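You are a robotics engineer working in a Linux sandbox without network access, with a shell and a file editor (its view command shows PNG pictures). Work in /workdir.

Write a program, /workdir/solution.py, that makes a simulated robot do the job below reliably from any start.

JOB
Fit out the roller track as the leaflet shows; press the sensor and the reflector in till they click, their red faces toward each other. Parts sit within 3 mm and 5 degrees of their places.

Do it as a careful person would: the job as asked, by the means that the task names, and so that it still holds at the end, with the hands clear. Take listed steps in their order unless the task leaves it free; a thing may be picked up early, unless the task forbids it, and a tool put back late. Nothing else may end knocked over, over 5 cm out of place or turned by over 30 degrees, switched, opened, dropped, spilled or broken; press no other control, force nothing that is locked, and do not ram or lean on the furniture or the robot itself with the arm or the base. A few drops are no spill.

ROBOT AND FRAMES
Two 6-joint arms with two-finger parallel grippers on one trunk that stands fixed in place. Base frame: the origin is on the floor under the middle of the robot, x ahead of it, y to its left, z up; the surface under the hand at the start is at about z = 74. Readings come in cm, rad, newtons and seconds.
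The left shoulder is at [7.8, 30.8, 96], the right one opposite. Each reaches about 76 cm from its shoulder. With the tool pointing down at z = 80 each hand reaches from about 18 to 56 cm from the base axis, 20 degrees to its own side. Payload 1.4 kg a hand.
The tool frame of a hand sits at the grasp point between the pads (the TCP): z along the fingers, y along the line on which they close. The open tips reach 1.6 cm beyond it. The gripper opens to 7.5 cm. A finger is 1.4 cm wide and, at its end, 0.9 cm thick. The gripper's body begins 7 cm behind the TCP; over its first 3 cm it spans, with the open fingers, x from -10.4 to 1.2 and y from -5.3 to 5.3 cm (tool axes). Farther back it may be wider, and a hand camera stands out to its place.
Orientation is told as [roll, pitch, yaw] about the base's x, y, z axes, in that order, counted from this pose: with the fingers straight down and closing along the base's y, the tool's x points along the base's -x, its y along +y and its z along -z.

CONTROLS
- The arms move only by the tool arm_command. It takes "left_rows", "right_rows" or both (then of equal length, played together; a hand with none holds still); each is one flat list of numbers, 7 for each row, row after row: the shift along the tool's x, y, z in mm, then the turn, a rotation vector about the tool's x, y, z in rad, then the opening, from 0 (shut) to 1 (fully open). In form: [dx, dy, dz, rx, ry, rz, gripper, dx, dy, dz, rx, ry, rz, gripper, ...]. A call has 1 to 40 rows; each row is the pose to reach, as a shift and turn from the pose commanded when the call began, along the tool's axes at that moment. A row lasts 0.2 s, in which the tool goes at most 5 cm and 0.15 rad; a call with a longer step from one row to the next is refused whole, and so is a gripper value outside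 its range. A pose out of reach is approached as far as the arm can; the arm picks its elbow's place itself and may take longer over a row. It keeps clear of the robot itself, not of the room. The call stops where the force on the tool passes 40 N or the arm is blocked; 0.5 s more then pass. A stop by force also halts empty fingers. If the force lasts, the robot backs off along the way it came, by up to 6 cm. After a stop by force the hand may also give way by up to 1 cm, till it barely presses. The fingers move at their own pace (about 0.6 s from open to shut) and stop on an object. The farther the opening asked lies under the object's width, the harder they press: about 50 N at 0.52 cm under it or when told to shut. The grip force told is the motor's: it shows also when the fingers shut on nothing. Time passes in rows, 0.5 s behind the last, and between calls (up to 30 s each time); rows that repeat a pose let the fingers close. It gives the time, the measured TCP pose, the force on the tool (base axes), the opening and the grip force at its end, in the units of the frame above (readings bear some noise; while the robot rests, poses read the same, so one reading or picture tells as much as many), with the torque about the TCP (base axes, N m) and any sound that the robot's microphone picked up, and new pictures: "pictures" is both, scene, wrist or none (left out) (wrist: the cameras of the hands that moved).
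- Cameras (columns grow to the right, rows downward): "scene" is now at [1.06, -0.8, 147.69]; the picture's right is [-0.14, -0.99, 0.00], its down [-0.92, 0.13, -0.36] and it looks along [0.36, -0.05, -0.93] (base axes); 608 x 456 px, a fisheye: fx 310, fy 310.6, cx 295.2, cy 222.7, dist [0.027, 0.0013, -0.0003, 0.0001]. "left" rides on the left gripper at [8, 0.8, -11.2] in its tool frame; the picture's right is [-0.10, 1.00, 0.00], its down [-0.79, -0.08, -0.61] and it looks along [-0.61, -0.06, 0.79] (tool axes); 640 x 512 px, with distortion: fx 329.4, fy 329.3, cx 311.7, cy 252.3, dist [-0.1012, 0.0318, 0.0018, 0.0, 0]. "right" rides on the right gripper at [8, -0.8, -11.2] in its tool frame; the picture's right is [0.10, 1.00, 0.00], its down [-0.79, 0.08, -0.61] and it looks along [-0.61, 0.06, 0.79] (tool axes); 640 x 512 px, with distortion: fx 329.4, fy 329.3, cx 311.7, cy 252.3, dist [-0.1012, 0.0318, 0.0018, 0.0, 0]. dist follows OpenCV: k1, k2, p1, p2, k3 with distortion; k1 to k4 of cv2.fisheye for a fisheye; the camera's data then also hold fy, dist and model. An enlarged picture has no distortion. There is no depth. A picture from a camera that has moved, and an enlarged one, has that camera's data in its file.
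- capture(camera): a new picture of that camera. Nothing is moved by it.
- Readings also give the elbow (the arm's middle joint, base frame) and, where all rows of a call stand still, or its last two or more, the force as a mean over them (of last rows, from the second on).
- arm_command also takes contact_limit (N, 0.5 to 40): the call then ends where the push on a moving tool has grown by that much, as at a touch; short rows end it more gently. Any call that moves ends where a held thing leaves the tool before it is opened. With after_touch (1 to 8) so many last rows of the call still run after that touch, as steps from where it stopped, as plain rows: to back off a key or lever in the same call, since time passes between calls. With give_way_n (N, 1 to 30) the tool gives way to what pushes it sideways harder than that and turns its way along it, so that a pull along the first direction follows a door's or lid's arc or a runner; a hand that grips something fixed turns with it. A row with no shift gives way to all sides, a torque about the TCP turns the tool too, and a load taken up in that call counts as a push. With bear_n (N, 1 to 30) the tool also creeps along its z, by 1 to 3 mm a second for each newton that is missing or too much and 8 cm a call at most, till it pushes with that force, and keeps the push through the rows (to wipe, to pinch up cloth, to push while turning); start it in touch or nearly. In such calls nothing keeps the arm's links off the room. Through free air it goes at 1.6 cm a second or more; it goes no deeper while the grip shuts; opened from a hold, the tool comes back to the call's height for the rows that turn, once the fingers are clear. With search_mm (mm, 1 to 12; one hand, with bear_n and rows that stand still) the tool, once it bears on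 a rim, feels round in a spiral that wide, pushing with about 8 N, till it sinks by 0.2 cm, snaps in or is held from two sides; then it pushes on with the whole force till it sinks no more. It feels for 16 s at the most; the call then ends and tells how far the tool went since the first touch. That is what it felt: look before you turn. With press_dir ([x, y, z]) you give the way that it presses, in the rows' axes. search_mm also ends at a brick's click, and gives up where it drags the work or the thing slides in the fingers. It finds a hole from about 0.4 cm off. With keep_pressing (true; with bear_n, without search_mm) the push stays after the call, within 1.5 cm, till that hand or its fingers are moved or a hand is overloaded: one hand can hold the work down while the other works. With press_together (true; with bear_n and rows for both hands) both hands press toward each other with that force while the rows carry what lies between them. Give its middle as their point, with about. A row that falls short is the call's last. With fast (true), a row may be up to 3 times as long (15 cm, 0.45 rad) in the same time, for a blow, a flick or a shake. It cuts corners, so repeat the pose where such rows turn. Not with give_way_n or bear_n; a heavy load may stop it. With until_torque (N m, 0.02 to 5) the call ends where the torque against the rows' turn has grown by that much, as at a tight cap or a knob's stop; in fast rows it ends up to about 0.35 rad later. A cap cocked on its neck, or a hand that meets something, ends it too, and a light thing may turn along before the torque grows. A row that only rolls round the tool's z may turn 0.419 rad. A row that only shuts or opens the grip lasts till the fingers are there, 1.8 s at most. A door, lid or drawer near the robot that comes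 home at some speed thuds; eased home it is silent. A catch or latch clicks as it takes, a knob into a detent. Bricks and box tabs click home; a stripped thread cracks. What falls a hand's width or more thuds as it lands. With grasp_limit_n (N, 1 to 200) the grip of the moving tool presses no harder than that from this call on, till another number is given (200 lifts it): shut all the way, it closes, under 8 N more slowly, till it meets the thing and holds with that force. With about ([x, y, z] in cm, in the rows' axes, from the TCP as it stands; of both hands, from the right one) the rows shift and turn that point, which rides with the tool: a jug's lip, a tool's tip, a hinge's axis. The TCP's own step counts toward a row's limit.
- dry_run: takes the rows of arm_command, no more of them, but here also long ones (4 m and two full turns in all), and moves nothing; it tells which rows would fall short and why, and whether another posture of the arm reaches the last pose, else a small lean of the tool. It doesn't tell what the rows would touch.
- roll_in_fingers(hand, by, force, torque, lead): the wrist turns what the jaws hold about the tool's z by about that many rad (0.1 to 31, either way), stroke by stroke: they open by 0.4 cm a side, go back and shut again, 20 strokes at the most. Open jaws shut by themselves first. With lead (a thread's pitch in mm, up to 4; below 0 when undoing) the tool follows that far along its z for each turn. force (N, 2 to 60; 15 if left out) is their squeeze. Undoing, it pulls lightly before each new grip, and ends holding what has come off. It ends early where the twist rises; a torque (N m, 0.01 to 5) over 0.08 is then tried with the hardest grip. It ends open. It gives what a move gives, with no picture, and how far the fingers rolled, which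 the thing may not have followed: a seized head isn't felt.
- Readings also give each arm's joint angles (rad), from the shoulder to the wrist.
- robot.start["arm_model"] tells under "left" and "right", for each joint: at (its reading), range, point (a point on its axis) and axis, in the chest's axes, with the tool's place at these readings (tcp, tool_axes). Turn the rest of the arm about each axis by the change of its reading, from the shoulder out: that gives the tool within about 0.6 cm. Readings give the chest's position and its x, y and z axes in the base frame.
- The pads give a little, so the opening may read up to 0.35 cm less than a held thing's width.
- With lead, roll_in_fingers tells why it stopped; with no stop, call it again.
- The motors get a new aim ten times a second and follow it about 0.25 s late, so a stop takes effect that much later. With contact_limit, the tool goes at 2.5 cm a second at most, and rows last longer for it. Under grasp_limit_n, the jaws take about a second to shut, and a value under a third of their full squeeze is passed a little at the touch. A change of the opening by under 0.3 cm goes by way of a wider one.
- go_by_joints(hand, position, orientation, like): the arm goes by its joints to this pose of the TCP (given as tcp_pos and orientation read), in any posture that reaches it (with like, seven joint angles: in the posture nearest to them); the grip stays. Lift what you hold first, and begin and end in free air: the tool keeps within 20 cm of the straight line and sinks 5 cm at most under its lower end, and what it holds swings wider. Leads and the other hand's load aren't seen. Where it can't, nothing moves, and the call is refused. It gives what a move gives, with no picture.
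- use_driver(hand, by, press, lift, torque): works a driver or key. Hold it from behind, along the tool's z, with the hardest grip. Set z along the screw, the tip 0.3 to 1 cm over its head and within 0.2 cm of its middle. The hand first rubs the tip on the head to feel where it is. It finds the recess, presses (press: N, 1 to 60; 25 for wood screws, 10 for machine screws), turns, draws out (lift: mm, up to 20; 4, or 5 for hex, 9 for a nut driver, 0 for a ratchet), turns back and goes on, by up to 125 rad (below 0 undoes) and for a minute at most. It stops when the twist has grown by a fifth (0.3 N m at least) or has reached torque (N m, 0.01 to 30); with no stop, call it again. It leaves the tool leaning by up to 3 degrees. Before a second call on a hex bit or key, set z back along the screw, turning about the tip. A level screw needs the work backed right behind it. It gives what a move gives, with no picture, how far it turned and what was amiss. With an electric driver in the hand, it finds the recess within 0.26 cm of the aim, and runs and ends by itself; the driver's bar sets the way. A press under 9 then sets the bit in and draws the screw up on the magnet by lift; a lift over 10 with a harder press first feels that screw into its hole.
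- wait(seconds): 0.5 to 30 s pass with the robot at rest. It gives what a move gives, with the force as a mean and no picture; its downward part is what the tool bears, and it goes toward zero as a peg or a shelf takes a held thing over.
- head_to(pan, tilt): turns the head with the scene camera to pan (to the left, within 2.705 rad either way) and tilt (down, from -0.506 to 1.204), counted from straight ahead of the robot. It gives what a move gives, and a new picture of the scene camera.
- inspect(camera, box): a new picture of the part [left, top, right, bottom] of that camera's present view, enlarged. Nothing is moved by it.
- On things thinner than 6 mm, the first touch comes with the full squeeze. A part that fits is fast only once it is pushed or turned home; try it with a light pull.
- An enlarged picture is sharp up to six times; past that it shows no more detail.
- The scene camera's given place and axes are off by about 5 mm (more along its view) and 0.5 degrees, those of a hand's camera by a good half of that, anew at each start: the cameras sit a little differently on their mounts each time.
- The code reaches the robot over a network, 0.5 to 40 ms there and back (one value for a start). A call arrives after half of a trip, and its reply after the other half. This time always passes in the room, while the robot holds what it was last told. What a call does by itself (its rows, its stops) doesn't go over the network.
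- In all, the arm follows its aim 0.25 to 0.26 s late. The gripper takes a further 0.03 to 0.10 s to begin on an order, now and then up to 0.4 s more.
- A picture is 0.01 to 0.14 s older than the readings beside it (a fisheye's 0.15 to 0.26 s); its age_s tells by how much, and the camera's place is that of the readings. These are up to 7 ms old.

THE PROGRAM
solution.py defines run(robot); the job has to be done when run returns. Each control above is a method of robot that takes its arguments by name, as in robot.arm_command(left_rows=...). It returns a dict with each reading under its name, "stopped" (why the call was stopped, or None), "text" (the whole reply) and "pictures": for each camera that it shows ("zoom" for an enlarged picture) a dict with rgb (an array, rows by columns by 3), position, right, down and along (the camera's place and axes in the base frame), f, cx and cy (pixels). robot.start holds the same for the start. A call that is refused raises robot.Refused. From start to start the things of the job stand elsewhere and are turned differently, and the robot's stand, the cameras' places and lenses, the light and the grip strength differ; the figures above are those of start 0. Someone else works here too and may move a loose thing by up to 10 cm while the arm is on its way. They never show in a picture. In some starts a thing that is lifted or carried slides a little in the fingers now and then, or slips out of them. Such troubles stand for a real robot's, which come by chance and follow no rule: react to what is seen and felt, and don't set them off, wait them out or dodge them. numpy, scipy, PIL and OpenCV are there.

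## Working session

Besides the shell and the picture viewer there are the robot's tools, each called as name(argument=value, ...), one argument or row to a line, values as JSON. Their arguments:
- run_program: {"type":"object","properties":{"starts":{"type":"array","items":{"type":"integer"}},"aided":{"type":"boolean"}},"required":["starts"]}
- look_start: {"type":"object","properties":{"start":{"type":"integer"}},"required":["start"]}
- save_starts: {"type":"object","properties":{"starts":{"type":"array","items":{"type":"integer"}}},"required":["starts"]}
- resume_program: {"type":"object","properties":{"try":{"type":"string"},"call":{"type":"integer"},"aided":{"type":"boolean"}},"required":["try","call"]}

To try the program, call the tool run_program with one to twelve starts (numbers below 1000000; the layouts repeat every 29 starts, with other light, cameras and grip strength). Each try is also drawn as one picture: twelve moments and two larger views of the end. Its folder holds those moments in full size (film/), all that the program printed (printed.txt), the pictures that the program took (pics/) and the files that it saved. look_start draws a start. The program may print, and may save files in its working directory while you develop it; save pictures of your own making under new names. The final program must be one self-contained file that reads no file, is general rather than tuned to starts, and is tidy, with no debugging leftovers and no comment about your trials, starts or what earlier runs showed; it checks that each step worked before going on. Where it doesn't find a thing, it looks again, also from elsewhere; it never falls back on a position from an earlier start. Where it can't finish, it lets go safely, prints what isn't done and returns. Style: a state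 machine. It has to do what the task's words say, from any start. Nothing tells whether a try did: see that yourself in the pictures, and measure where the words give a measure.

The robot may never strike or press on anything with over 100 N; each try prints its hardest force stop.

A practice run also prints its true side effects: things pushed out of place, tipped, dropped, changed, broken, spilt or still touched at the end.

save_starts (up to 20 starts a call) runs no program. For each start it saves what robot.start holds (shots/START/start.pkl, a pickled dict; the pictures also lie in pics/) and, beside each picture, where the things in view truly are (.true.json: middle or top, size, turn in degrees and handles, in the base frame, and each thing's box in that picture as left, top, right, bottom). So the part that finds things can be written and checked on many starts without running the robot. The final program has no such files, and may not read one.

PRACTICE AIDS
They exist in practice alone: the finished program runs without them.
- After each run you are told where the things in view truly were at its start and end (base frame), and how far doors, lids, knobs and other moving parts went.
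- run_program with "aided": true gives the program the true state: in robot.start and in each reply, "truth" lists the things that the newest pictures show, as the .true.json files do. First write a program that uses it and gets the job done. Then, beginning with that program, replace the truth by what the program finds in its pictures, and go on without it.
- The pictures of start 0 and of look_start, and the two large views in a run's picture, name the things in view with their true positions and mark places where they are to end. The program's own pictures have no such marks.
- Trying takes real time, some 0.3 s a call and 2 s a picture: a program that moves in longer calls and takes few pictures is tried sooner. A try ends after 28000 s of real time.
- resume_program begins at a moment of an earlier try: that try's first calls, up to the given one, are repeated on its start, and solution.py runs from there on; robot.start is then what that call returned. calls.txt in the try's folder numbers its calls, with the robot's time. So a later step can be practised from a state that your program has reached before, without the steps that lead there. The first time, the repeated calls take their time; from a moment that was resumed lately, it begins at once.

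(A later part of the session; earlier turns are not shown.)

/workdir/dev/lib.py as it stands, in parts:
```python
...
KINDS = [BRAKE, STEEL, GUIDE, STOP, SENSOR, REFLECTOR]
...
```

```bash
cd /workdir; cat src/30_vision.py; cat src/45_head.py
```

```text
# ------------------------------------------------------------------------------------ vision


def camera_pose(picture):
    axes = np.array([picture["right"], picture["down"], picture["along"]]).T
    return pose(picture["position"], Rotation.from_matrix(axes).as_matrix())


def lens(picture, rays):
    """Pixels of the camera's own, distorted picture for rays in its axes."""
    x, y = rays[..., 0] / rays[..., 2], rays[..., 1] / rays[..., 2]
    k, square = picture.get("dist"), x * x + y * y
    if picture.get("model") == "fisheye":
        radius = np.sqrt(square) + 1e-12
        angle = np.arctan(radius)
        scale = angle * np.polyval([k[3], k[2], k[1], k[0], 1], angle**2) / radius
        x, y = x * scale, y * scale
    elif k is not None:
        scale = np.polyval([k[4], k[1], k[0], 1], square)
        x, y = (x * scale + 2 * k[2] * x * y + k[3] * (square + 2 * x * x),
                y * scale + 2 * k[3] * x * y + k[2] * (square + 2 * y * y))
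    return np.stack([picture["f"] * x + picture["cx"], picture.get("fy", picture["f"]) * y + picture["cy"]], -1)


def sample(image, pixels, how=cv2.INTER_LINEAR, outside=0.0):
    """The image's values at an array of pixels."""
    flat = pixels.reshape(-1, 2).astype(np.float32)
    padded = np.pad(flat, ((0, -len(flat) % 256 + 256), (0, 0))).reshape(-1, 256, 2)
    values = cv2.remap(image, padded, None, how, borderValue=(outside,) * 4)
    return values.reshape((-1,) + image.shape[2:])[:len(flat)].reshape(pixels.shape[:-1] + image.shape[2:])


def ramp(values, zero, one):
    return np.clip((values - zero) / (one - zero), 0, 1)


def mosaic(wide, pieces, f=1300.0):
    """One picture out of enlarged pieces of a wide one, with their brightness evened out."""
    frames = [np.array([[-p["cx"], -p["cy"]], [p["rgb"].shape[1] - p["cx"], p["rgb"].shape[0] - p["cy"]]]) * f / p["f"] for p in pieces]
    low, high = np.min(frames, (0, 1)), np.max(frames, (0, 1))
    columns, rows = (high - low).astype(int)
    total, weight = np.zeros((rows, columns, 3), np.float32), np.full((rows, columns, 1), 1e-6, np.float32)
    for piece in pieces:
        height, width = piece["rgb"].shape[:2]
        probes = lattice(span(8, width - 8, 12), span(8, height - 8, 12), [0])
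        rays = (probes - (piece["cx"], piece["cy"], -piece["f"])) / piece["f"]
        gain = np.median((sample(wide["rgb"], lens(wide, rays)) + 1.0) / (sample(piece["rgb"], probes[:, :2]) + 1.0), 0)
        scale = f / piece["f"]
        warp = np.array([[scale, 0, -low[0] - scale * piece["cx"]], [0, scale, -low[1] - scale * piece["cy"]]])
        feather = np.minimum.outer(*[np.minimum(np.arange(n), np.arange(n)[::-1]) ** 2 for n in (height, width)]).astype(np.float32)
        feather = cv2.warpAffine(feather, warp, (columns, rows))[..., None]
        total += feather * gain * cv2.warpAffine(piece["rgb"], warp, (columns, rows), flags=cv2.INTER_CUBIC, borderMode=cv2.BORDER_REPLICATE)
        weight += feather
    return {"rgb": np.clip(total / weight, 0, 255).astype(np.uint8), "f": f, "cx": -low[0], "cy": -low[1], "blank": weight[..., 0] < 9}


def doubled(normals):
    """Directions with their angle doubled, so that opposite ones become equal."""
    return np.c_[normals[:, 0] ** 2 - normals[:, 1] ** 2, 2 * normals[:, 0] * normals[:, 1]].astype(np.float32)


class View:
    """A picture with its lens distortion removed, the camera's pose, and what blocks its sight."""

    def __init__(self, picture, camera, tint=(1, 1, 1)):
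        border = 0 if picture.get("dist") is None else 24
        rows, columns = picture["rgb"].shape[:2]
        self.camera, self.tint, self.f = camera, np.float32(tint), float(picture["f"])
        self.centre = np.array([picture["cx"], picture["cy"]]) + border
        self.size = (rows + 2 * border, columns + 2 * border)
        source = lens(picture, self.rays(0, self.size[0], 0, self.size[1])).astype(np.float32)
        self.rgb = cv2.remap(picture["rgb"], source, None, cv2.INTER_CUBIC, borderMode=cv2.BORDER_REPLICATE)
        self.tones = cv2.GaussianBlur(16 * np.sqrt(self.rgb.astype(np.float32) + 8), (0, 0), 0.6)
        blank = ((source < 3) | (source > (columns - 4, rows - 4))).any(-1) | picture.get("blank", False)
        self.void = 9 * blank.astype(np.float32)
        self.nearness = self.void
        self.known = np.zeros(self.size + (3,), np.float32)
        self.cache, self.least_paint = {}, 0.0

    def rays(self, top, bottom, left, right):
        u, v = np.meshgrid(np.arange(left, right) - self.centre[0], np.arange(top, bottom) - self.centre[1])
        return np.dstack([u / self.f, v / self.f, np.ones(u.shape)]).astype(np.float32)

    @property
    def eye(self):
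        return self.camera[:3, 3]

    def project(self, points):
        """Pixels and depths of world points."""
        seen = local(self.camera, points)
        depth = np.maximum(seen[..., 2], 0.2)
        return seen[..., :2] / depth[..., None] * self.f + self.centre, depth

    def block(self, things):
        """Note what stands in the way: pairs of a pose and solids. Nearness is one over depth."""
        nearness = self.void.copy()
        for frame, solids in things:
            into = inverse(self.camera) @ frame
            for solid in solids:
                pixels, depth = self.project(place(frame, solid.corners))
                low, high = np.zeros(2), np.array(self.size[::-1])
                if depth.min() > 0.2:
                    low, high = np.maximum(low, pixels.min(0)), np.minimum(high, pixels.max(0) + 2)
                (left, top), (right, bottom) = low.astype(int), high.astype(int)
                if left >= right or top >= bottom or depth.max() <= 0.2:
                    continue
                normals = solid.normals @ into[:3, :3].T
                heights = solid.offsets - normals @ into[:3, 3]
                slopes = self.rays(top, bottom, left, right) @ (-normals / (heights[:, None] + 1e-9)).T.astype(np.float32)
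                front = slopes[..., heights > 0].min(-1, initial=9)
                back = slopes[..., heights <= 0].max(-1, initial=0)
                window = nearness[top:bottom, left:right]
                np.maximum(window, np.where(front > back, front, 0), out=window)
        self.nearness = cv2.dilate(nearness, np.ones((7, 7), np.uint8))
        return self

    def explain(self, shapes, faces):
        """Note the edges of known shapes, and printed faces, so that they are not taken for parts."""
        for frame, shape in shapes:
            index = shape.edges_seen(local(frame, self.eye))
            index = index[self.shows(place(frame, shape.points[index]), slack=np.inf)]
            points, half = place(frame, shape.points[index]), shape.directions[index] @ frame[:3, :3].T
            values = doubled(self.edge_normals(points, half)[1]).tolist()
            ends = [self.project(points + way * shape.step * shape.weights[index, None] * half)[0] for way in (-0.5, 0.5)]
            for a, b, value in zip(*np.round(ends).astype(int).tolist(), values):
                cv2.line(self.known, a, b, value + [0], 3)
        self.cache.pop("grain", None)
        for corners in faces:
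            pixels, depth = self.project(corners)
            if depth.min() > 1:
                cv2.fillConvexPoly(self.known, cv2.convexHull(np.round(pixels).astype(np.int32)), (0, 0, 1))
        return self

    def novelty(self, pixels, normals):
        """How far edges at these pixels are left unexplained by what is known, from 0 to 1."""
        known = sample(self.known, pixels, cv2.INTER_NEAREST)
        return 1 - np.maximum(ramp((known[:, :2] * doubled(normals)).sum(1), 0.5, 0.8), 0.7 * known[:, 2])

    def shows(self, points, slack=0.4):
        pixels, depth = self.project(points)
        return sample(self.nearness, pixels, cv2.INTER_NEAREST, 9) * np.maximum(depth - slack, 0.2) < 1

    def edge_normals(self, points, directions):
        pixels = self.project(points)[0]
        along = unit(self.project(points + 0.02 * directions)[0] - pixels)
        return pixels, along[..., ::-1] * (-1, 1)

    def edges_near(self, pixels, normals, reach):
        """Offset and contrast of the likeliest edge across each pixel, within `reach` pixels."""
        steps = span(-reach - 1, reach + 1, 0.5)
        lines = pixels[:, None] + steps[:, None] * normals[:, None]
        along = normals[:, None, ::-1] * (1, -1)
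        profile = sum(sample(self.tones, lines + k * along, cv2.INTER_CUBIC) for k in (-1.5, 0, 1.5)) / 3
        slope = np.sqrt(((profile[:, 2:] - profile[:, :-2]) ** 2).mean(-1))
        before, here, after = slope[:, :-2], slope[:, 1:-1], slope[:, 2:]
        steps = steps[2:-2]
        merit = ((here >= before) & (here > after)) * np.sqrt(here) * np.exp(-0.5 * (steps / (0.6 * reach)) ** 2)
        best = (np.arange(len(pixels)), merit.argmax(1))
        found = merit[best] > 0
        fine = 0.25 * (before - after)[best] / np.minimum((before - 2 * here + after)[best], -1e-6)
        return steps[best[1]] + np.where(found, fine, 0), here[best] * found

    def grain(self, blur):
        """Edge direction (as a doubled angle) times edge strength, blurred by so many pixels."""
        if "grain" not in self.cache:
            dx, dy = cv2.Sobel(self.tones, -1, 1, 0) / 8, cv2.Sobel(self.tones, -1, 0, 1) / 8
            grain = np.dstack([(dx * dx - dy * dy).mean(-1), (2 * dx * dy).mean(-1)])
            self.cache["grain"] = grain / ((dx * dx + dy * dy).mean(-1, keepdims=True) + 9) * (self.void == 0)[..., None]
            explained = np.maximum(ramp((unit(grain) * self.known[..., :2]).sum(-1), 0.5, 0.8), self.known[..., 2])
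            self.cache["grain"] *= 1 - 0.85 * explained[..., None]
        return cv2.GaussianBlur(self.cache["grain"], (0, 0), blur)

    def measure_tint(self, otherwise):
        """The camera's colour cast, from the track's grey rails, if enough of them shows."""
        points = lattice([-5.7, 5.7], span(-15, 15, 0.4), [RAIL_TOP])
        colours = sample(self.rgb, self.project(points[self.shows(points)])[0]) + 1.0
        return np.float32(np.median(colours / colours.mean(1, keepdims=True), 0) if len(colours) > 30 else otherwise)

    def paint(self, name):
        """How much each pixel looks like the paint, from 0 to 1."""
        if "hsv" not in self.cache:
            self.cache["hsv"] = cv2.split(cv2.cvtColor(cv2.GaussianBlur(self.rgb / self.tint, (3, 3), 0), cv2.COLOR_RGB2HSV))
        if name not in self.cache:
            hue, saturation, value = self.cache["hsv"]
            if name in HUES:
                middle, half = HUES[name]
                off = np.abs((hue - middle + 180) % 360 - 180)
                likeness = ramp(off, half + 6, half) * ramp(saturation, 0.35, 0.5) * ramp(value, 20, 35)
            elif name in ("black", "dark"):
                likeness = ramp(value, 85, 55) if name == "black" else ramp(value, 130, 85)
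            elif name == "mat":
                likeness = ramp(np.abs(hue - 145), 55, 40) * ramp(saturation, 0.1, 0.18)
            elif name == "white":
                likeness = ramp(saturation, 0.5, 0.3) * (1 - 0.7 * self.paint("mat")) * (0.6 * ramp(value, 40, 70) + 0.4 * ramp(value, 110, 170))
            else:
                likeness = ramp(saturation, 0.32, 0.22) * (1 - self.paint("mat")) * ramp(value, 35, 60)
            self.cache[name] = likeness.astype(np.float32)
        return self.cache[name]


HUES = {"red": (0, 10), "glass": (5, 22), "orange": (13, 8), "yellow": (46, 10), "blue": (212, 14)}


class Fit:
    """A shape's pose as a view shows it."""

    def __init__(self, frame, covariance, edges=0.0, paint=0.0, share=0.0):
        self.pose, self.covariance = frame, covariance
        self.edges, self.paint, self.share = edges, paint, share

    @property
    def merit(self):
        return self.edges * self.paint * self.share**0.3


def fit(view, shape, start, covariance, reaches=(6, 4, 3, 2, 2), expected=None):
    """Draw a shape's edges onto those of the picture, with a prior about `expected`."""
    frame, prior = start, np.linalg.inv(covariance)
    expected = start if expected is None else expected
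    firmness, eye, seen = prior, np.full(3, np.inf), None
    for reach in reaches:
        if np.linalg.norm(local(frame, view.eye) - eye) > 0.4:
            eye = local(frame, view.eye)
            seen = shape.edges_seen(eye)
        index = seen[view.shows(place(frame, shape.points[seen]))]
        if len(index) < 8:
            return Fit(start, covariance)
        pixels, normals = view.edge_normals(place(frame, shape.points[index]), shape.directions[index] @ frame[:3, :3].T)
        offsets, contrast = view.edges_near(pixels, normals, reach)
        targets = pixels + offsets[:, None] * normals
        weights = shape.weights[index] * contrast**2 / (contrast**2 + 25)
        for _ in range(3):
            points = place(frame, shape.points[index])
            pixels, depth = view.project(points)
            misses = ((targets - pixels) * normals).sum(1)
            pull = np.c_[normals * view.f, -((pixels - view.centre) * normals).sum(1)] @ view.camera[:3, :3].T / depth[:, None]
            jacobian = np.c_[pull, np.cross(points - frame[:3, 3], pull)]
            robust = weights / (1 + (misses / (0.25 * reach)) ** 2) / (0.6 * reach) ** 2
            firmness = jacobian.T @ (robust[:, None] * jacobian) + prior
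            frame = nudged(frame, np.linalg.solve(firmness, jacobian.T @ (robust * misses) + prior @ gap(expected, frame)))
    counted = shape.weights[index] * view.novelty(pixels, normals)
    matched = counted * contrast**2 / (contrast**2 + 12) * np.exp(-0.5 * (misses / 0.9) ** 2)
    return Fit(frame, np.linalg.inv(firmness), all_round(pixels, normals, matched, counted),
               max(paint_match(view, shape, frame), view.least_paint), shape.weights[index].sum() / shape.weights[seen].sum())


def all_round(pixels, normals, matched, counted):
    """The share of edges that match, counting for less if one of the four sides has none."""
    outward = pixels - pixels.mean(0)
    normals = normals * np.sign((normals * outward).sum(1, keepdims=True) + 1e-9)
    along, across = np.linalg.eigh(outward.T @ outward)[1].T
    side = np.round(np.arctan2(normals @ across, normals @ along) / (np.pi / 2)).astype(int) % 4
    shares = (np.bincount(side, matched, 4) + 0.6) / (np.bincount(side, counted, 4) + 2)
    return np.sqrt(matched.sum() / (counted.sum() + 8) * np.sqrt(np.prod(np.sort(shares)[:2])))


def paint_match(view, shape, frame):
    """How well the picture has the shape's colours where its faces would be."""
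    if not len(shape.spots):
        return 1.0
    index = shape.spots_seen(local(frame, view.eye))
    index = index[view.shows(place(frame, shape.spots[index]))]
    pixels = view.project(place(frame, shape.spots[index]))[0]
    match, total = 0.0, 1e-6
    for name in np.unique(shape.paints[index]):
        values = sample(view.paint(name), pixels[shape.paints[index] == name])
        weight = np.sqrt(len(values))
        match, total = match + weight * values.mean(), total + weight
    return match / total


def outline_scores(view, grain, shape, frames):
    """How well the picture's edges agree with the shape at each of some nearby poses."""
    middle = frames[len(frames) // 2]
    index = shape.edges_seen(local(middle, view.eye))
    ticks = np.cumsum(shape.weights[index])
    index = index[np.searchsorted(ticks, np.linspace(0.5, ticks[-1] - 0.5, int(min(48 + ticks[-1] / 6, ticks[-1]))))]
    normals = view.edge_normals(place(middle, shape.points[index]), shape.directions[index] @ middle[:3, :3].T)[1]
    into = (inverse(view.camera) @ frames).astype(np.float32)
    points = np.c_[shape.points[index], np.ones(len(index))].T.astype(np.float32)
    x, y, depth = (into[:, row] @ points for row in range(3))
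    scale = view.f / np.maximum(depth, 0.5)
    u, v = x * scale + float(view.centre[0]), y * scale + float(view.centre[1])
    shown = cv2.remap(view.nearness, u, v, cv2.INTER_NEAREST, borderValue=9) * (depth - 0.4) < 1
    agreement = cv2.remap(grain, u, v, cv2.INTER_NEAREST) * shown[..., None]
    return agreement.reshape(len(frames), -1) @ doubled(normals).ravel() / (shown.sum(1) + 0.3 * len(index))


def best_apart(shape, frames, scores, count, distance):
    """The best of the poses, leaving out those that put the shape about where a better one does."""
    order = np.argsort(-scores)[:150 * count]
    size = np.abs(shape.corners).max(0)
    marks, chosen = place(frames[order], np.diag(size)), []
    while len(order) and len(chosen) < count:
        chosen.append(frames[order[0]])
        apart = np.linalg.norm(marks - marks[0], axis=2).max(1) > distance
        order, marks = order[apart], marks[apart]
    return chosen


def fit_widely(view, shape, expected, covariance, tries=2400, count=6):
    """Fit a shape whose pose may be too far off for its edges to be matched at once.

    Random poses are scored on a blurred picture; the best are narrowed down on sharper ones.
    """
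    steps = np.random.default_rng(0).multivariate_normal(np.zeros(6), 1.3 * covariance, tries)
    marks = shape.points[view.shows(place(expected, shape.points), slack=np.inf)]
    marks = marks[::len(marks) // 60 + 1]
    if not len(marks):
        return Fit(expected, covariance)
    moved = view.project(place(nudged(expected, steps[:60]), marks))[0] - view.project(place(expected, marks))[0]
    blur, starts = np.clip(np.median(np.linalg.norm(moved, axis=-1)) / 3.5, 2.0, 8.0), [expected]
    while blur > 1:
        frames = np.vstack([nudged(start, piece) for start, piece in zip(starts, np.array_split(steps, len(starts)))])
        frames[tries // 2] = expected
        scores = outline_scores(view, view.grain(blur), shape, frames)
        starts = best_apart(shape, frames, scores, 20 if 0.55 * blur > 1 else count, 0.1 * blur)
        blur, steps = 0.55 * blur, 0.45 * steps
    fits = [fit(view, shape, start, covariance, (3, 2, 2), expected) for start in starts]
    best = max(fits, key=lambda found: found.merit)
    fits = [best] + [fit(view, shape, start, covariance, expected=expected) for start in (expected, best.pose)]
    return max(fits, key=lambda found: found.merit)


def fit_either(view, shape, beliefs, tries=2400):
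    """Fit by each belief (a pose and its covariance). A later one has to fit clearly better to win.

    Each fit is also tried shifted sideways, since a highlight or a shadow may have passed for an edge.
    """
    fits = []
    for expected, covariance in beliefs:
        found = fit_widely(view, shape, expected, covariance, tries)
        across = unit(np.cross(found.pose[:3, np.ptp(shape.corners, axis=0).argmax()], found.pose[:3, 3] - view.eye))
        shifts = np.outer([-1.2, -0.6, 0.6, 1.2], across) * np.sqrt(across @ covariance[:3, :3] @ across)
        shifted = max((fit(view, shape, start, covariance, (4, 3, 2, 2), expected) for start in pose(shifts) @ found.pose), key=lambda other: other.merit)
        fits.append(shifted if shifted.merit > 1.1 * found.merit else found)
    return max(enumerate(fits), key=lambda entry: entry[1].merit * 0.9 ** entry[0])[1]


def search(view, shape, spots, attitudes, count, middle=np.zeros(3), step=0.3):
    """The poses at which the outline agrees best, trying every attitude with the middle at every spot."""
    spots = spots[view.shows(spots, slack=np.inf)]
    if not len(spots):
        return []
    distance = np.median(view.project(spots)[1])
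    grain = view.grain(np.clip(0.55 * step * view.f / distance, 1.0, 4.0))
    cells = np.unique(np.floor(spots[:, :2] / (step * (10 + 0.4 * distance))), axis=0, return_inverse=True)[1].ravel()
    frames, scores = [], []
    for group, attitude in itertools.product(range(cells.max() + 1), attitudes):
        tried = pose(spots[cells == group] - attitude @ middle, attitude)
        score = outline_scores(view, grain, shape, tried)
        best = np.argsort(-score)[:25]
        frames.append(tried[best])
        scores.append(score[best])
    return best_apart(shape, np.vstack(frames), np.concatenate(scores), count, 1.5)



class Head:
    """The scene camera."""

    def __init__(self, robot):
        self.robot, self.base, self.wide, self.tint = robot, np.eye(4), None, None

    @property
    def camera(self):
        return self.base @ camera_pose(self.wide)

    def point(self, pan, tilt):
        self.wide = self.robot.head_to(pan=pan, tilt=tilt)["pictures"]["scene"]
        return View(self.wide, self.camera)

    def enlarge(self, corners):
        """An enlarged picture of the space between these corners."""
        pixels = lens(self.wide, local(self.camera, corners))
        window = np.clip([pixels.min(0), pixels.max(0)], 0, np.array(self.wide["rgb"].shape[1::-1]) - 1)
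        return self.robot.inspect(camera="scene", box=window.astype(int).ravel().tolist())["pictures"]["zoom"]

    def find_track(self, view):
        """The track's pose in the base frame, or None. The head then works in the world frame."""
        spots, headings = lattice(span(25, 62, 0.6), span(-28, 28, 0.6), [BENCH_HEIGHT]), span(-15, 15, 3) * DEG
        doubt = spread([1, 1, 0.8], [0.5, 0.5, 2])
        starts = search(view, TRACK, spots, turn(np.outer(headings, Z)), 3, step=0.6)
        rough = max((fit(view, TRACK, start, doubt, (8, 5, 3, 2, 2)) for start in starts), key=lambda found: found.merit).pose
        view = View(self.enlarge(place(rough, box(12, 22, (0, 7)))), self.camera)
        found = fit_widely(view, TRACK, rough, spread([0.4, 0.4, 0.6], [0.5, 0.5, 1]))
        LOG.fit("track", view, TRACK, found)  # DEV
        if found.edges < 0.45:
            return None
        self.base = inverse(found.pose)
        return pose((*found.pose[:2, 3], BENCH_HEIGHT), turn(Z * turn_vector(found.pose[:3, :3])))

    def find_leaflet(self):
        """The pose of the leaflet that stands behind the track, or None."""
        view = View(self.enlarge(box((10, 32), 24, (0, 27))), self.camera).block([(np.eye(4), TRACK_BULK)])
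        spots, headings = lattice(span(9, 22, 0.4), span(-8, 8, 0.4), [0]), span(-8, 8, 1) * DEG
        starts = search(view, LEAFLET, spots, turn(np.outer(headings, Z)), 4, step=0.8)
        doubt = spread([1, 1, 0.05], [0.1, 0.1, 2])
        found = max((fit(view, LEAFLET, start, doubt, (12, 8, 5, 3, 2)) for start in starts), key=lambda found: found.merit)
        LOG.fit("leaflet", view, LEAFLET, found)  # DEV
        return found.pose if found.edges > 0.3 else None

    def overview(self, things):
        """A sharp view of the whole bench, put together from enlarged pieces."""
        pieces = [self.enlarge(box(12, 14, (0, 2)) + middle) for middle in lattice([-6, 14], [-35, -11, 13, 37], [0])]
        view = View(mosaic(self.wide, pieces), self.camera).block(things)
        found = fit_widely(view, FIXTURES, np.eye(4), spread(0.3, 0.4), count=3)
        if found.edges > 0.3:
            self.base = inverse(found.pose) @ self.base
        view.camera = self.camera
        view.tint = self.tint = view.measure_tint(view.tint) if self.tint is None else self.tint
        return view
```

```bash
cd /workdir; ls runs/038_start15/film runs/038_start15/pics | head -70; python - <<'E'
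import cv2,glob,numpy as np
fs=sorted(glob.glob('runs/038_start15/film/*.png'))
ims=[cv2.resize(cv2.imread(f),None,fx=.7,fy=.7) for f in fs[6:12]]
print(fs, ims[0].shape)
cv2.imwrite('pics/t.png',np.vstack([np.hstack(ims[:3]),np.hstack(ims[3:])]))
E
```

```text
runs/038_start15/film:
00_0s.png
01_8s.png
02_35s.png
03_50s.png
04_64s.png
05_77s.png
06_96s.png
07_108s.png
08_122s.png
09_143s.png
10_175s.png
11_185s.png

runs/038_start15/pics:
000_left.json
000_left.png
000_right.json
000_right.png
000_scene.json
000_scene.png
004_scene.json
004_scene.png
005_zoom.json
005_zoom.png
006_zoom.json
006_zoom.png
007_scene.json
007_scene.png
008_zoom.json
008_zoom.png
009_zoom.json
009_zoom.png
010_zoom.json
010_zoom.png
011_zoom.json
011_zoom.png
012_zoom.json
012_zoom.png
013_zoom.json
013_zoom.png
014_zoom.json
014_zoom.png
015_zoom.json
015_zoom.png
018_left.json
018_left.png
020_left.json
020_left.png
023_left.json
023_left.png
025_left.json
025_left.png
030_right.json
030_right.png
032_right.json
032_right.png
035_right.json
035_right.png
040_left.json
040_left.png
043_left.json
043_left.png
061_left.json
061_left.png
066_left.json
066_left.png
084_left.json
084_left.png
089_left.json
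['runs/038_start15/film/00_0s.png', 'runs/038_start15/film/01_8s.png', 'runs/038_start15/film/02_35s.png', 'runs/038_start15/film/03_50s.png', 'runs/038_start15/film/04_64s.png', 'runs/038_start15/film/05_77s.png', 'runs/038_start15/film/06_96s.png', 'runs/038_start15/film/07_108s.png', 'runs/038_start15/film/08_122s.png', 'runs/038_start15/film/09_143s.png', 'runs/038_start15/film/10_175s.png', 'runs/038_start15/film/11_185s.png'] (280, 448, 3)
```

View /workdir/pics/t.png

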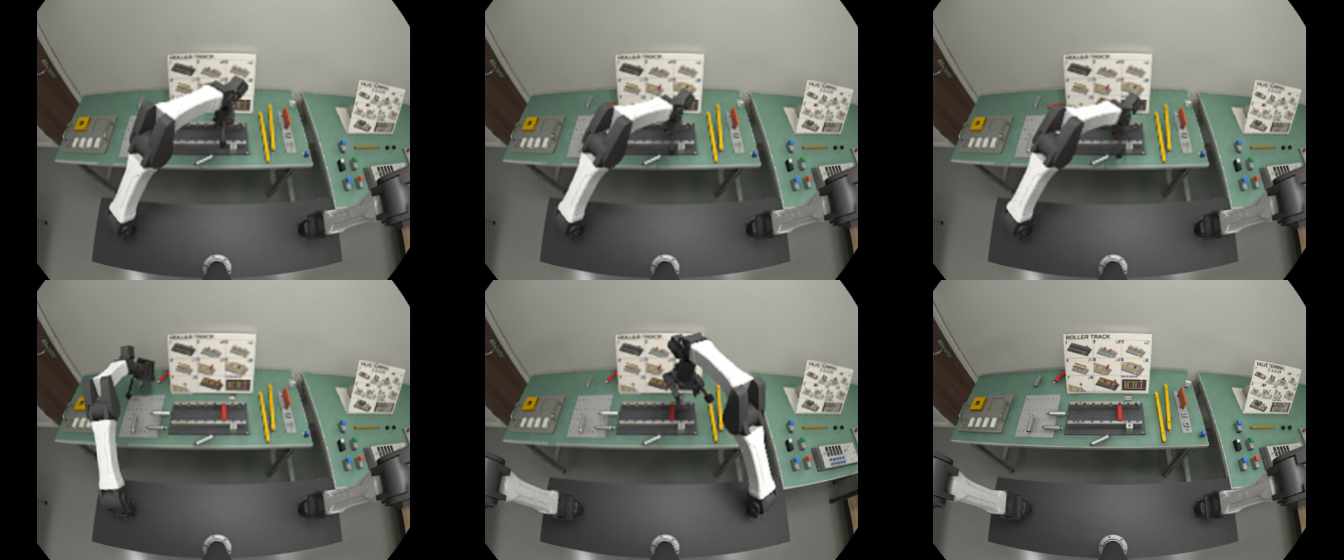

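```bash
cd /workdir; python - <<'E'
import cv2,glob,numpy as np
fs=sorted(glob.glob('runs/038_start15/film/*.png'))
ims=[cv2.resize(cv2.imread(f)[100:200,140:280],None,fx=2.2,fy=2.2,interpolation=cv2.INTER_CUBIC) for f in fs]
fs=sorted(glob.glob('runs/037_start15/film/*.png'))
ims+=[cv2.resize(cv2.imread(f)[100:200,140:280],None,fx=2.2,fy=2.2,interpolation=cv2.INTER_CUBIC) for f in fs]
cv2.imwrite('pics/t.png',np.vstack([np.hstack(ims[k:k+6]) for k in range(0,24,6)]))
E
```

```text
(no output)
```

View /workdir/pics/t.png

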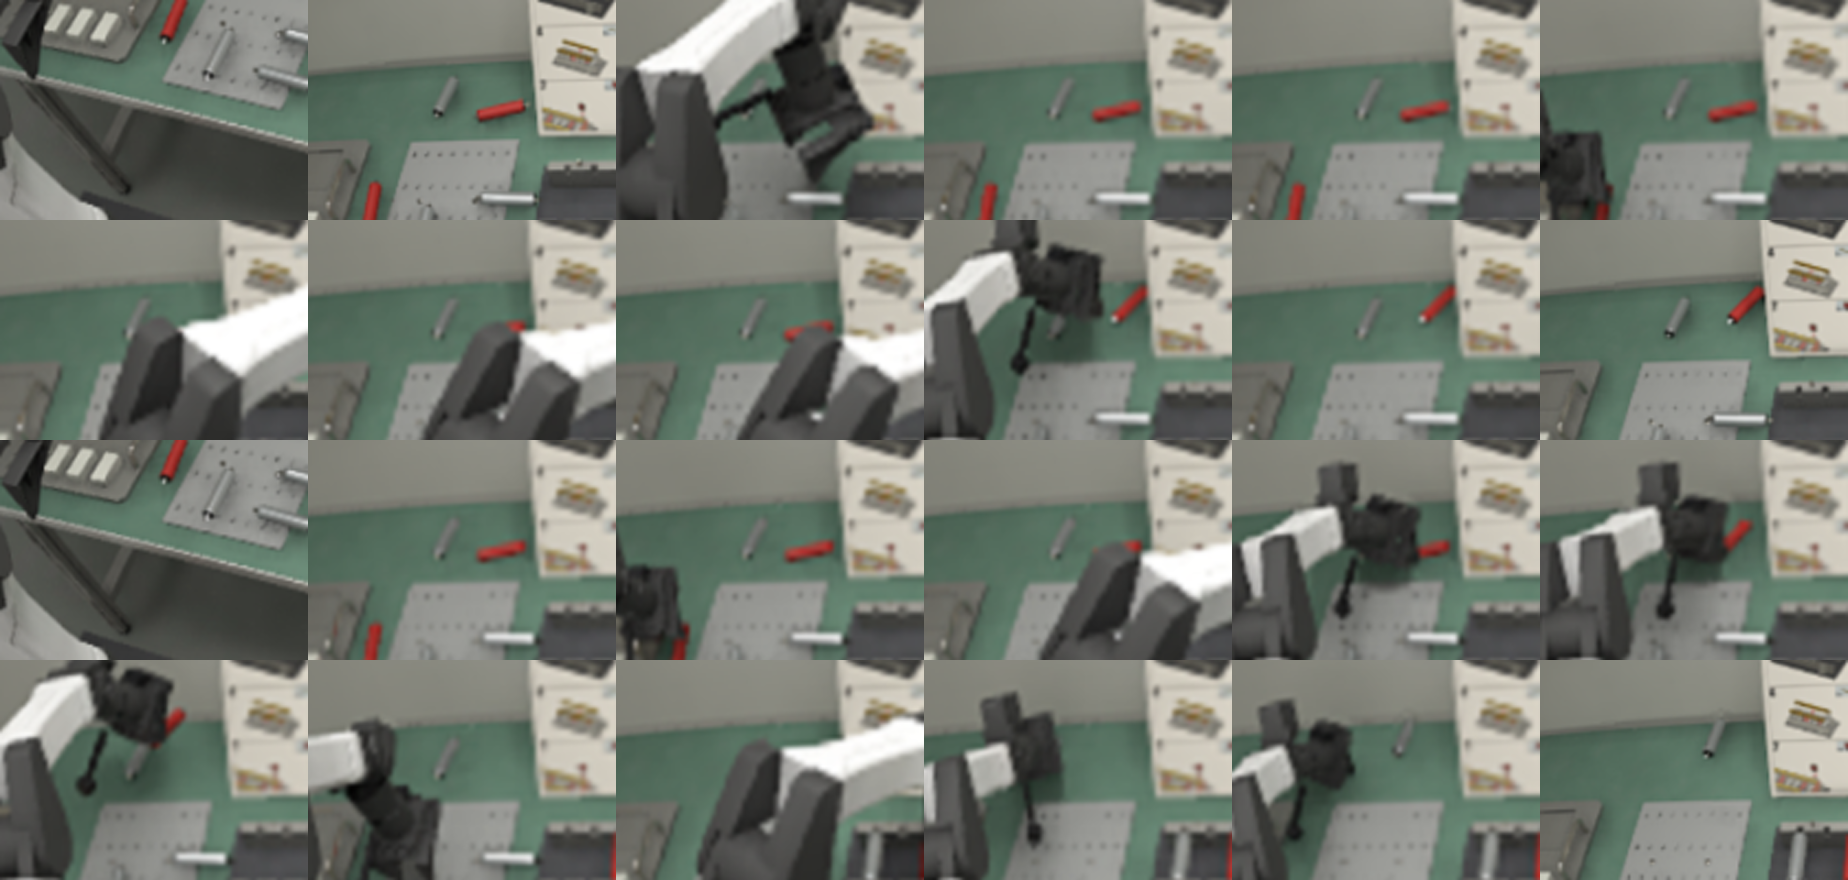

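```bash
cd /workdir; grep -n "MOVE\|SETBACK" runs/038_start27/log.txt | grep -v roller | cut -c1-190 | head -12; grep -n "MOVE\|SETBACK\|sensor" runs/038_start18/log.txt | grep -v roller| cut -c1-190 | tail -12; cat src/devlog.py | cut -c1-260; ls runs/038_start27/dbg | grep choose | sed -n 8,16p;  ls runs/038_start18/dbg | grep choose | tail -4; grep -h "MOVE sensor\|MOVE reflector" runs/03[0-8]*/log.txt | sed 's/.*MOVE //; s/ to .*//' | awk '{print $1,$4,$5,$6}' | sort | uniq -c | sort -k2 | awk '{printf "%s; ", $0}' | tr -s ' '
```

```text
547:  MOVE side guide right from [4.3 -27.7 1.0] to [5.2 1.3 6.4] cost 6.7 tilt 7/7 spin 0 pad [0.0 -5.4] depth 1.20 gap 0.25/1.30
616:  MOVE side guide right from [4.0 -30.9 1.0] to [-5.2 1.3 6.4] cost 1.4 tilt 0/0 spin 0 pad [0.0 -3.2] depth 1.20 gap 1.30/1.30
695:  MOVE end stop right from [10.5 -38.8 4.6] to [0.0 -14.3 5.8] cost 0.0 tilt 0/0 spin 0 pad [0.0 0.0] depth 0.21 gap 1.30/1.30
760:  MOVE sensor left from [-5.2 -33.3 1.1] to [-9.5 -26.4 1.0] ASIDE cost 29.3 tilt 29/29 spin 0 pad [0.6 0.0] depth 2.21 gap 1.30/1.30
817:  MOVE sensor left from [-7.8 -25.6 1.1] to [-9.5 -26.4 1.0] ASIDE cost 30.9 tilt 30/29 spin 0 pad [0.6 0.0] depth 2.21 gap 1.30/1.30
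873:  MOVE sensor left from [-7.9 -25.6 1.1] to [-9.5 -26.4 1.0] ASIDE cost 30.7 tilt 30/29 spin 0 pad [0.6 0.0] depth 2.21 gap 1.30/1.30
929:  MOVE sensor left from [-7.9 -25.6 1.1] to [-9.5 -26.4 1.0] ASIDE cost 30.8 tilt 30/29 spin 0 pad [0.6 0.0] depth 2.21 gap 1.30/1.30
985:  MOVE sensor left from [-7.8 -25.6 1.1] to [-9.5 -26.4 1.0] ASIDE cost 30.8 tilt 30/29 spin 0 pad [0.6 0.0] depth 2.21 gap 1.30/1.30
1041:  MOVE sensor left from [-8.1 -25.7 1.1] to [-9.5 -26.4 1.0] ASIDE cost 30.9 tilt 30/29 spin 0 pad [0.6 0.0] depth 2.21 gap 1.30/1.30
1096:  MOVE sensor left from [-8.0 -25.6 1.1] to [-9.5 -26.4 1.0] ASIDE cost 30.7 tilt 30/29 spin 0 pad [0.1 0.0] depth 1.91 gap 1.30/1.30
1153:  MOVE sensor left from [-7.9 -25.6 1.1] to [-9.5 -26.4 1.0] ASIDE cost 30.8 tilt 30/29 spin 0 pad [0.6 0.0] depth 2.21 gap 1.30/1.30
1208:  MOVE sensor left from [-7.9 -25.6 1.1] to [-9.5 -26.4 1.0] ASIDE cost 30.7 tilt 30/29 spin 0 pad [0.6 0.0] depth 2.21 gap 1.30/1.30
790:  f179 part sensor e0.43 p0.70 s1.00 at[-0.15 -45.91 0.05][13.4 19.8 -51.2] sd[0.046 0.045 0.104]
804:  # SETBACK the grip on the sensor missed
806:  MOVE sensor right from [0.0 -46.3 1.9] to [-7.4 -10.7 6.2] cost 1.7 tilt 25/7 spin 3 pad [0.0 0.2] depth 2.06 gap 1.30/1.30
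811:  f181 part sensor e0.29 p0.55 s1.00 at[-0.67 -46.22 0.06][25.4 10.1 -47.9] sd[0.062 0.146 0.250]
816:  f183 part sensor e0.42 p0.72 s1.00 at[0.19 -45.90 0.60][27.0 18.7 -48.4] sd[0.048 0.079 0.285]
818:  MOVE sensor right from [0.3 -46.8 2.0] to [-7.4 -10.7 6.2] cost 4.5 tilt 27/15 spin 15 pad [0.0 -0.3] depth 2.10 gap 0.80/1.30
822:  f185 part sensor e0.40 p0.63 s1.00 at[0.06 -45.86 0.68][32.7 14.8 -44.3] sd[0.035 0.164 0.237]
826:  f187 part sensor e0.24 p0.77 s0.85 at[0.82 -48.13 0.99][0.0 0.1 -43.1] sd[0.023 0.046 0.057]
833:  f190 part sensor e0.37 p0.68 s1.00 at[0.15 -46.26 0.67][7.6 16.0 -50.6] sd[0.039 0.062 0.288]
834:  # SETBACK the sensor is not where it was seen
841:  # SETBACK no sensor can be gripped
847:  # GIVE UP no sensor can be gripped
import pickle as _pk, time as _tm, os as _os, io as _io
class _Robot:
    def __init__(s,r): s._r=r; s.start=r.start; s.Refused=r.Refused
    def __getattr__(s,n):
        f=getattr(s._r,n)
        def g(**k):
            out=f(**k); LOG.calls+=1; LOG.t=out.get('t',LOG.t)
            if out.get('truth'): LOG.truth=out['truth']
            if n=='capture': LOG.pic=list(out['pictures'].values())[0]
            return out
        return g
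def _pid(o):
    if isinstance(o,Kind): return ('kind',KINDS.index(o))
    if isinstance(o,_Robot): return ('robot',)
    if isinstance(o,Relief): return ('none',)
    if isinstance(o,np.ndarray):
        if o.shape==(4,4):
            for i,k in enumerate(KINDS):
                for j,g in enumerate(k.places):
                    if g is o: return ('place',i,j)
        if o.size>100000 and o.dtype!=np.uint8: return ('none',)
def dump(obj,fn):
    p=_pk.Pickler(open(fn,'wb')); p.persistent_id=_pid; p.dump(obj)
def load(fn,robot=None):
    u=_pk.Unpickler(open(fn,'rb')); u.persistent_load=lambda i: KINDS[i[1]] if i[0]=='kind' else robot if i[0]=='robot' else KINDS[i[1]].places[i[2]] if i[0]=='place' else None
    return u.load()
def load_job(fn,robot=None):
    job,name=load(fn,robot)
    if job.bench: job.bench.fixed=Bench(job.bench.leaflet,job.arms[0].base).fixed; job.bench and setattr(job.bench,"shoulders",(job.arms[0].base,SHOULDERS))
    return job,name
def _f(v,n=2): return '['+' '.join('%.*f'%(n,x) for x in np.ravel(v))+']'
class _Log:
    skip=(); on=False; calls=0; t=0; truth=None; n=0; pic=None; job=None
    def begin(s,robot):
        s.on=True; s.f=open('log.txt','w'); s.t0=_tm.time(); _os.makedirs('dbg',exist_ok=True); s.calls=0; s.n=0; return _Robot(robot)
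    def w(s,x):
        if s.on: s.f.write(x+'\n'); s.f.flush()
        elif getattr(s,'echo',0): print(x)
    def state(s,job,st):
        s.job=job; s.w('== %s call %d t %.0f real %.0f'%(st.__name__,s.calls,s.t,_tm.time()-s.t0))
        dump((job,st.__name__),'dbg/s%04d_%s.pkl'%(s.calls,st.__name__))
    def call(s,arm,piece,o):
        r=arm.reply; x=[l for l in r['text'].split('\n') if not any(l.startswith(k) for k in('t:','left joints allow','right joints allow','left_','right_','chest','head ','truth','pictures'))]
        s.w('  c%d %s n%d %s at%s lag%s w%.2f F%s %s'%(s.calls,arm.side[0],len(piece),{k:v for k,v in o.items() if k!='press_dir'} or '',_f(arm.tool[:3,3]),_f(gap(arm.tool_at(piece[-1]),arm.tool)[:3]),arm.reading('width'),_f(arm.reading('contact_force'),0),' /
        if s.on: _pk.dump((s.calls,arm.side,piece[-1],arm.joints,arm.reading('contact_force'),arm.reading('wrist_torque')),open('dbg/calls.pkl','ab'))
    def note(s,name,v):
        v=np.array(v,float)
        s.w('  # %s %s'%(name,_f(v[:3])+_f(v[3:]/DEG,1) if v.shape==(6,) else _f(v)))
    def text(s,*a):
        if a[-1]!='moves': s.w('  # '+' '.join(map(str,a)))
    def move(s,m):
        t=m.source@m.grip; T=m.source if m.target is None else m.target; u=T@m.grip
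        g=m.grip; d=(m.part.kind.middle[2]-g[2,3])/g[2,2]
        s.w('  MOVE %s %s from %s to %s%s cost %.1f tilt %d/%d spin %d pad %s depth %.2f gap %.2f/%.2f'%(m.part.kind.name,m.arm.side,_f(m.part.middle,1),_f(T[:3,3],1),' SWING %.0f'%np.degrees(np.arcsin(m.turn[1,0])) if m.target is None else ' ASIDE'*(m.seat is
    def fit(s,name,v,sh,f):
        s.n+=1; s.w('  f%03d %s e%.2f p%.2f s%.2f at%s%s sd%s'%(s.n,name,f.edges,f.paint,f.share,_f(f.pose[:3,3]),_f(turn_vector(f.pose[:3,:3])/DEG,1),_f(np.sqrt(np.diag(f.covariance))[:3],3)))
        if s.on:
            i=sh.edges_seen(local(f.pose,v.eye)); P=place(f.pose,sh.points[i]); P=P[v.shows(P)]
            _pk.dump(dict(name=name,jpg=cv2.imencode('.png',v.rgb)[1] if v.rgb.shape[1]<800 else cv2.imencode('.jpg',v.rgb)[1],uv=v.project(P)[0],camera=v.camera,f=v.f,centre=v.centre,tint=v.tint,pose=f.pose,
                near=cv2.imencode('.png',np.clip(v.nearness*1000,0,65535).astype(np.uint16))[1],truth=s.truth),open('dbg/f%03d.pkl'%s.n,'wb'))
    def parts(s,name,v,parts):
        s.n+=1; s.w('  f%03d %s '%(s.n,name)+'; '.join('%s %s m%.2f'%(p.kind.name[:3],_f(p.middle,1),p.merit) for p in parts if p.seat is None))
        if s.on:
            uv=[np.zeros((0,2))]+[v.project(place(p.pose,p.kind.shape.points[p.kind.shape.edges_seen(local(p.pose,v.eye))]))[0] for p in parts]
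            _pk.dump(dict(name=name,jpg=cv2.imencode('.jpg',v.rgb,[1,97])[1],uv=np.vstack(uv),camera=v.camera,f=v.f,centre=v.centre,tint=v.tint,pose=None,near=cv2.imencode('.png',np.clip(v.nearness*1000,0,65535).astype(np.uint16))[1],truth=s.truth),open('dbg/f
LOG=_Log()
s0295_choose.pkl
s0342_choose.pkl
s0352_choose.pkl
s0393_choose.pkl
s0433_choose.pkl
s0443_choose.pkl
s0484_choose.pkl
s0521_choose.pkl
s0557_choose.pkl
s0517_choose.pkl
s0522_choose.pkl
s0540_choose.pkl
s0549_choose.pkl
 2 reflector [-0.2 -34.4 2.9]; 1 reflector [-0.4 -45.5 2.9]; 2 reflector [-1.0 -14.8 3.7]; 1 reflector [-11.8 -40.2 2.9]; 1 reflector [-4.0 -13.9 7.3]; 1 reflector [-4.1 -11.7 8.1]; 1 reflector [-4.2 -14.9 6.4]; 1 reflector [-4.8 -12.5 8.4]; 1 reflector [-5.0 -12.9 8.9]; 1 reflector [-5.1 -13.7 7.8]; 1 reflector [-5.1 -14.0 8.4]; 1 reflector [-5.2 -12.8 7.9]; 1 reflector [-5.2 -15.2 7.6]; 1 reflector [-5.3 -14.4 7.0]; 1 reflector [-5.8 -12.2 10.2]; 1 reflector [-6.2 -12.7 8.8]; 1 reflector [-6.3 -43.9 2.9]; 1 reflector [-6.4 -44.0 2.9]; 1 reflector [-7.0 -44.6 2.9]; 1 reflector [-7.6 -31.0 2.9]; 1 reflector [-7.8 -30.8 2.7]; 1 reflector [-8.6 -27.2 2.9]; 1 reflector [1.4 -38.6 3.8]; 1 reflector [1.5 -38.6 3.6]; 2 reflector [1.6 -38.6 3.6]; 1 reflector [1.6 -38.7 3.7]; 1 reflector [1.7 -38.6 3.6]; 1 reflector [1.7 -38.8 3.6]; 1 reflector [10.4 -44.8 2.9]; 2 reflector [10.5 -44.8 2.9]; 1 reflector [11.0 -9.3 2.5]; 1 reflector [11.0 -9.7 2.8]; 1 reflector [11.0 -9.7 2.9]; 6 reflector [11.0 -9.8 2.9]; 3 reflector [11.3 -12.8 2.9]; 1 reflector [2.1 -44.9 2.9]; 1 reflector [2.1 -45.0 2.9]; 2 reflector [2.8 -20.7 2.9]; 1 reflector [22.2 -41.9 2.9]; 1 reflector [5.4 22.6 2.9]; 1 reflector [9.3 -21.5 2.9]; 1 reflector [9.4 -21.5 2.9]; 2 reflector [9.6 -29.3 2.9]; 1 sensor [-0.2 -46.4 2.3]; 1 sensor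 [-0.6 -46.0 2.6]; 2 sensor [-1.5 -23.2 2.6]; 2 sensor [-10.2 -12.0 2.6]; 1 sensor [-10.7 -44.5 2.6]; 1 sensor [-10.8 -22.7 2.6]; 1 sensor [-10.8 -44.5 2.6]; 1 sensor [-11.3 -41.0 2.6]; 1 sensor [-12.2 -32.9 2.6]; 1 sensor [-12.3 -32.9 2.6]; 1 sensor [-2.2 -22.3 2.6]; 1 sensor [-3.6 -38.4 3.4]; 1 sensor [-3.9 -38.4 3.5]; 1 sensor [-3.9 -38.7 3.4]; 1 sensor [-4.0 -38.6 3.4]; 2 sensor [-4.0 -38.6 3.5]; 1 sensor [-5.2 -33.3 1.1]; 2 sensor [-5.9 -46.7 2.6]; 1 sensor [-6.0 -30.5 2.3]; 1 sensor [-6.0 -30.5 2.4]; 1 sensor [-6.0 -30.6 2.3]; 2 sensor [-6.1 -30.5 2.6]; 1 sensor [-7.7 -25.6 1.1]; 1 sensor [-7.8 -25.5 1.1]; 3 sensor [-7.8 -25.6 1.1]; 2 sensor [-7.8 -25.7 1.1]; 8 sensor [-7.9 -25.6 1.1]; 6 sensor [-7.9 -25.7 1.1]; 1 sensor [-8.0 -25.6 1.1]; 7 sensor [-8.0 -25.7 1.1]; 1 sensor [-8.1 -25.6 1.1]; 2 sensor [-8.1 -25.7 1.1]; 1 sensor [-8.2 -25.8 1.1]; 1 sensor [0.0 -46.3 1.9]; 1 sensor [0.3 -46.8 2.0]; 3 sensor [10.3 -20.6 2.6]; 2 sensor [18.1 -44.1 2.6]; 1 sensor [2.1 -9.3 3.5]; 2 sensor [2.7 -15.1 3.5]; 4 sensor [21.0 -41.7 2.6]; 1 sensor [21.2 -38.6 2.6]; 1 sensor [21.3 -38.6 2.6]; 1 sensor [6.2 -20.8 2.6]; 1 sensor [6.3 -20.8 2.6]; 
```

```bash
cd /workdir; cp -r src /tmp/src_ctx11a; cat dev/ed.py; cat dev/go.py; cat build.py; cd dev; python - <<'E'
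from tk import *
for k in KINDS:
    print(k.name,len(k.grips),[len(b) for b in k.batches]); 
    if not k.rolls: print(np.array([r[2] for r in k.rests]))
E
```

```text
def sub(fn,a,b,n=1):
    fn={'geo':'10_geometry','shapes':'20_shapes','vision':'30_vision','arm':'40_arm','head':'45_head','bench':'50_bench','plan':'60_plan','job':'70_job'}.get(fn,fn); fn='/workdir/src/%s.py'%fn
    s=open(fn).read(); assert s.count(a)>=1,(fn,a); assert n!=1 or s.count(a)==1,(fn,a,s.count(a)); open(fn,'w').write(s.replace(a,b))
import lib,traceback,json,os,glob
def run(robot):
    cfg=json.load(open('/workdir/dev/cfg.json')); L=lib.LOG; L.skip=[lib.KINDS[i] for i in cfg.get('skip',[])]
    robot=L.begin(robot); lib.cv2.setNumThreads(1); L.w("env "+str({k:v for k,v in os.environ.items() if "THREAD" in k}))
    try:
        if cfg.get('resume'):
            fn=glob.glob('/workdir/runs/%s*/dbg/s%04d_%s*.pkl'%tuple(cfg['resume']))[0]; job,name=lib.load_job(fn,robot); L.calls=cfg['resume'][1]
            job.work(getattr(job,name))
        else: lib.run(robot)
    except Exception: L.w(traceback.format_exc()); print(traceback.format_exc()[-600:])
import glob,sys,re
final=len(sys.argv)>1 and sys.argv[1]=='final'
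txt=''.join(open(f).read() for f in sorted(glob.glob('/workdir/src/[0-9]*.py')))
if final:
    txt=''.join(l for l in txt.splitlines(True) if not l.rstrip().endswith('# DEV')).rstrip()+'\n'
    open('/workdir/solution.py','w').write(txt)
else:
    open('/workdir/dev/lib.py','w').write(txt+'\n'+open('/workdir/src/devlog.py').read())
    if len(sys.argv)>1: open('/workdir/solution.py','w').write('import sys; sys.path.insert(0,"/workdir/dev")\nfrom %s import run\n'%sys.argv[1])
brake roller 1049 [200, 400, 1000, 2400, 5000, 14078]
steel roller 1049 [200, 400, 1000, 2400, 5000, 14078]
side guide 268 [200, 400, 472]
[[ 0.  0.  1.]
 [-1.  0.  0.]]
end stop 255 [200, 310]
[[ 0.  0.  1.]
 [ 0.  1.  0.]
 [-0.  0. -1.]]
sensor 1856 [200, 400, 1000, 256]
[[ 0.    0.    1.  ]
 [-0.   -1.    0.  ]
 [ 0.    1.    0.  ]
 [-1.    0.    0.  ]
 [ 0.91  0.   -0.42]
 [ 0.09  0.   -1.  ]
 [-0.   -0.42 -0.91]
 [ 0.    0.42 -0.91]
 [ 0.8   0.    0.6 ]]
reflector 1280 [200, 400, 680]
[[ 0.  0.  1.]
 [-1.  0.  0.]
 [ 1.  0.  0.]
 [ 0.  1.  0.]
 [-0. -1.  0.]
 [-0.  0. -1.]]
```

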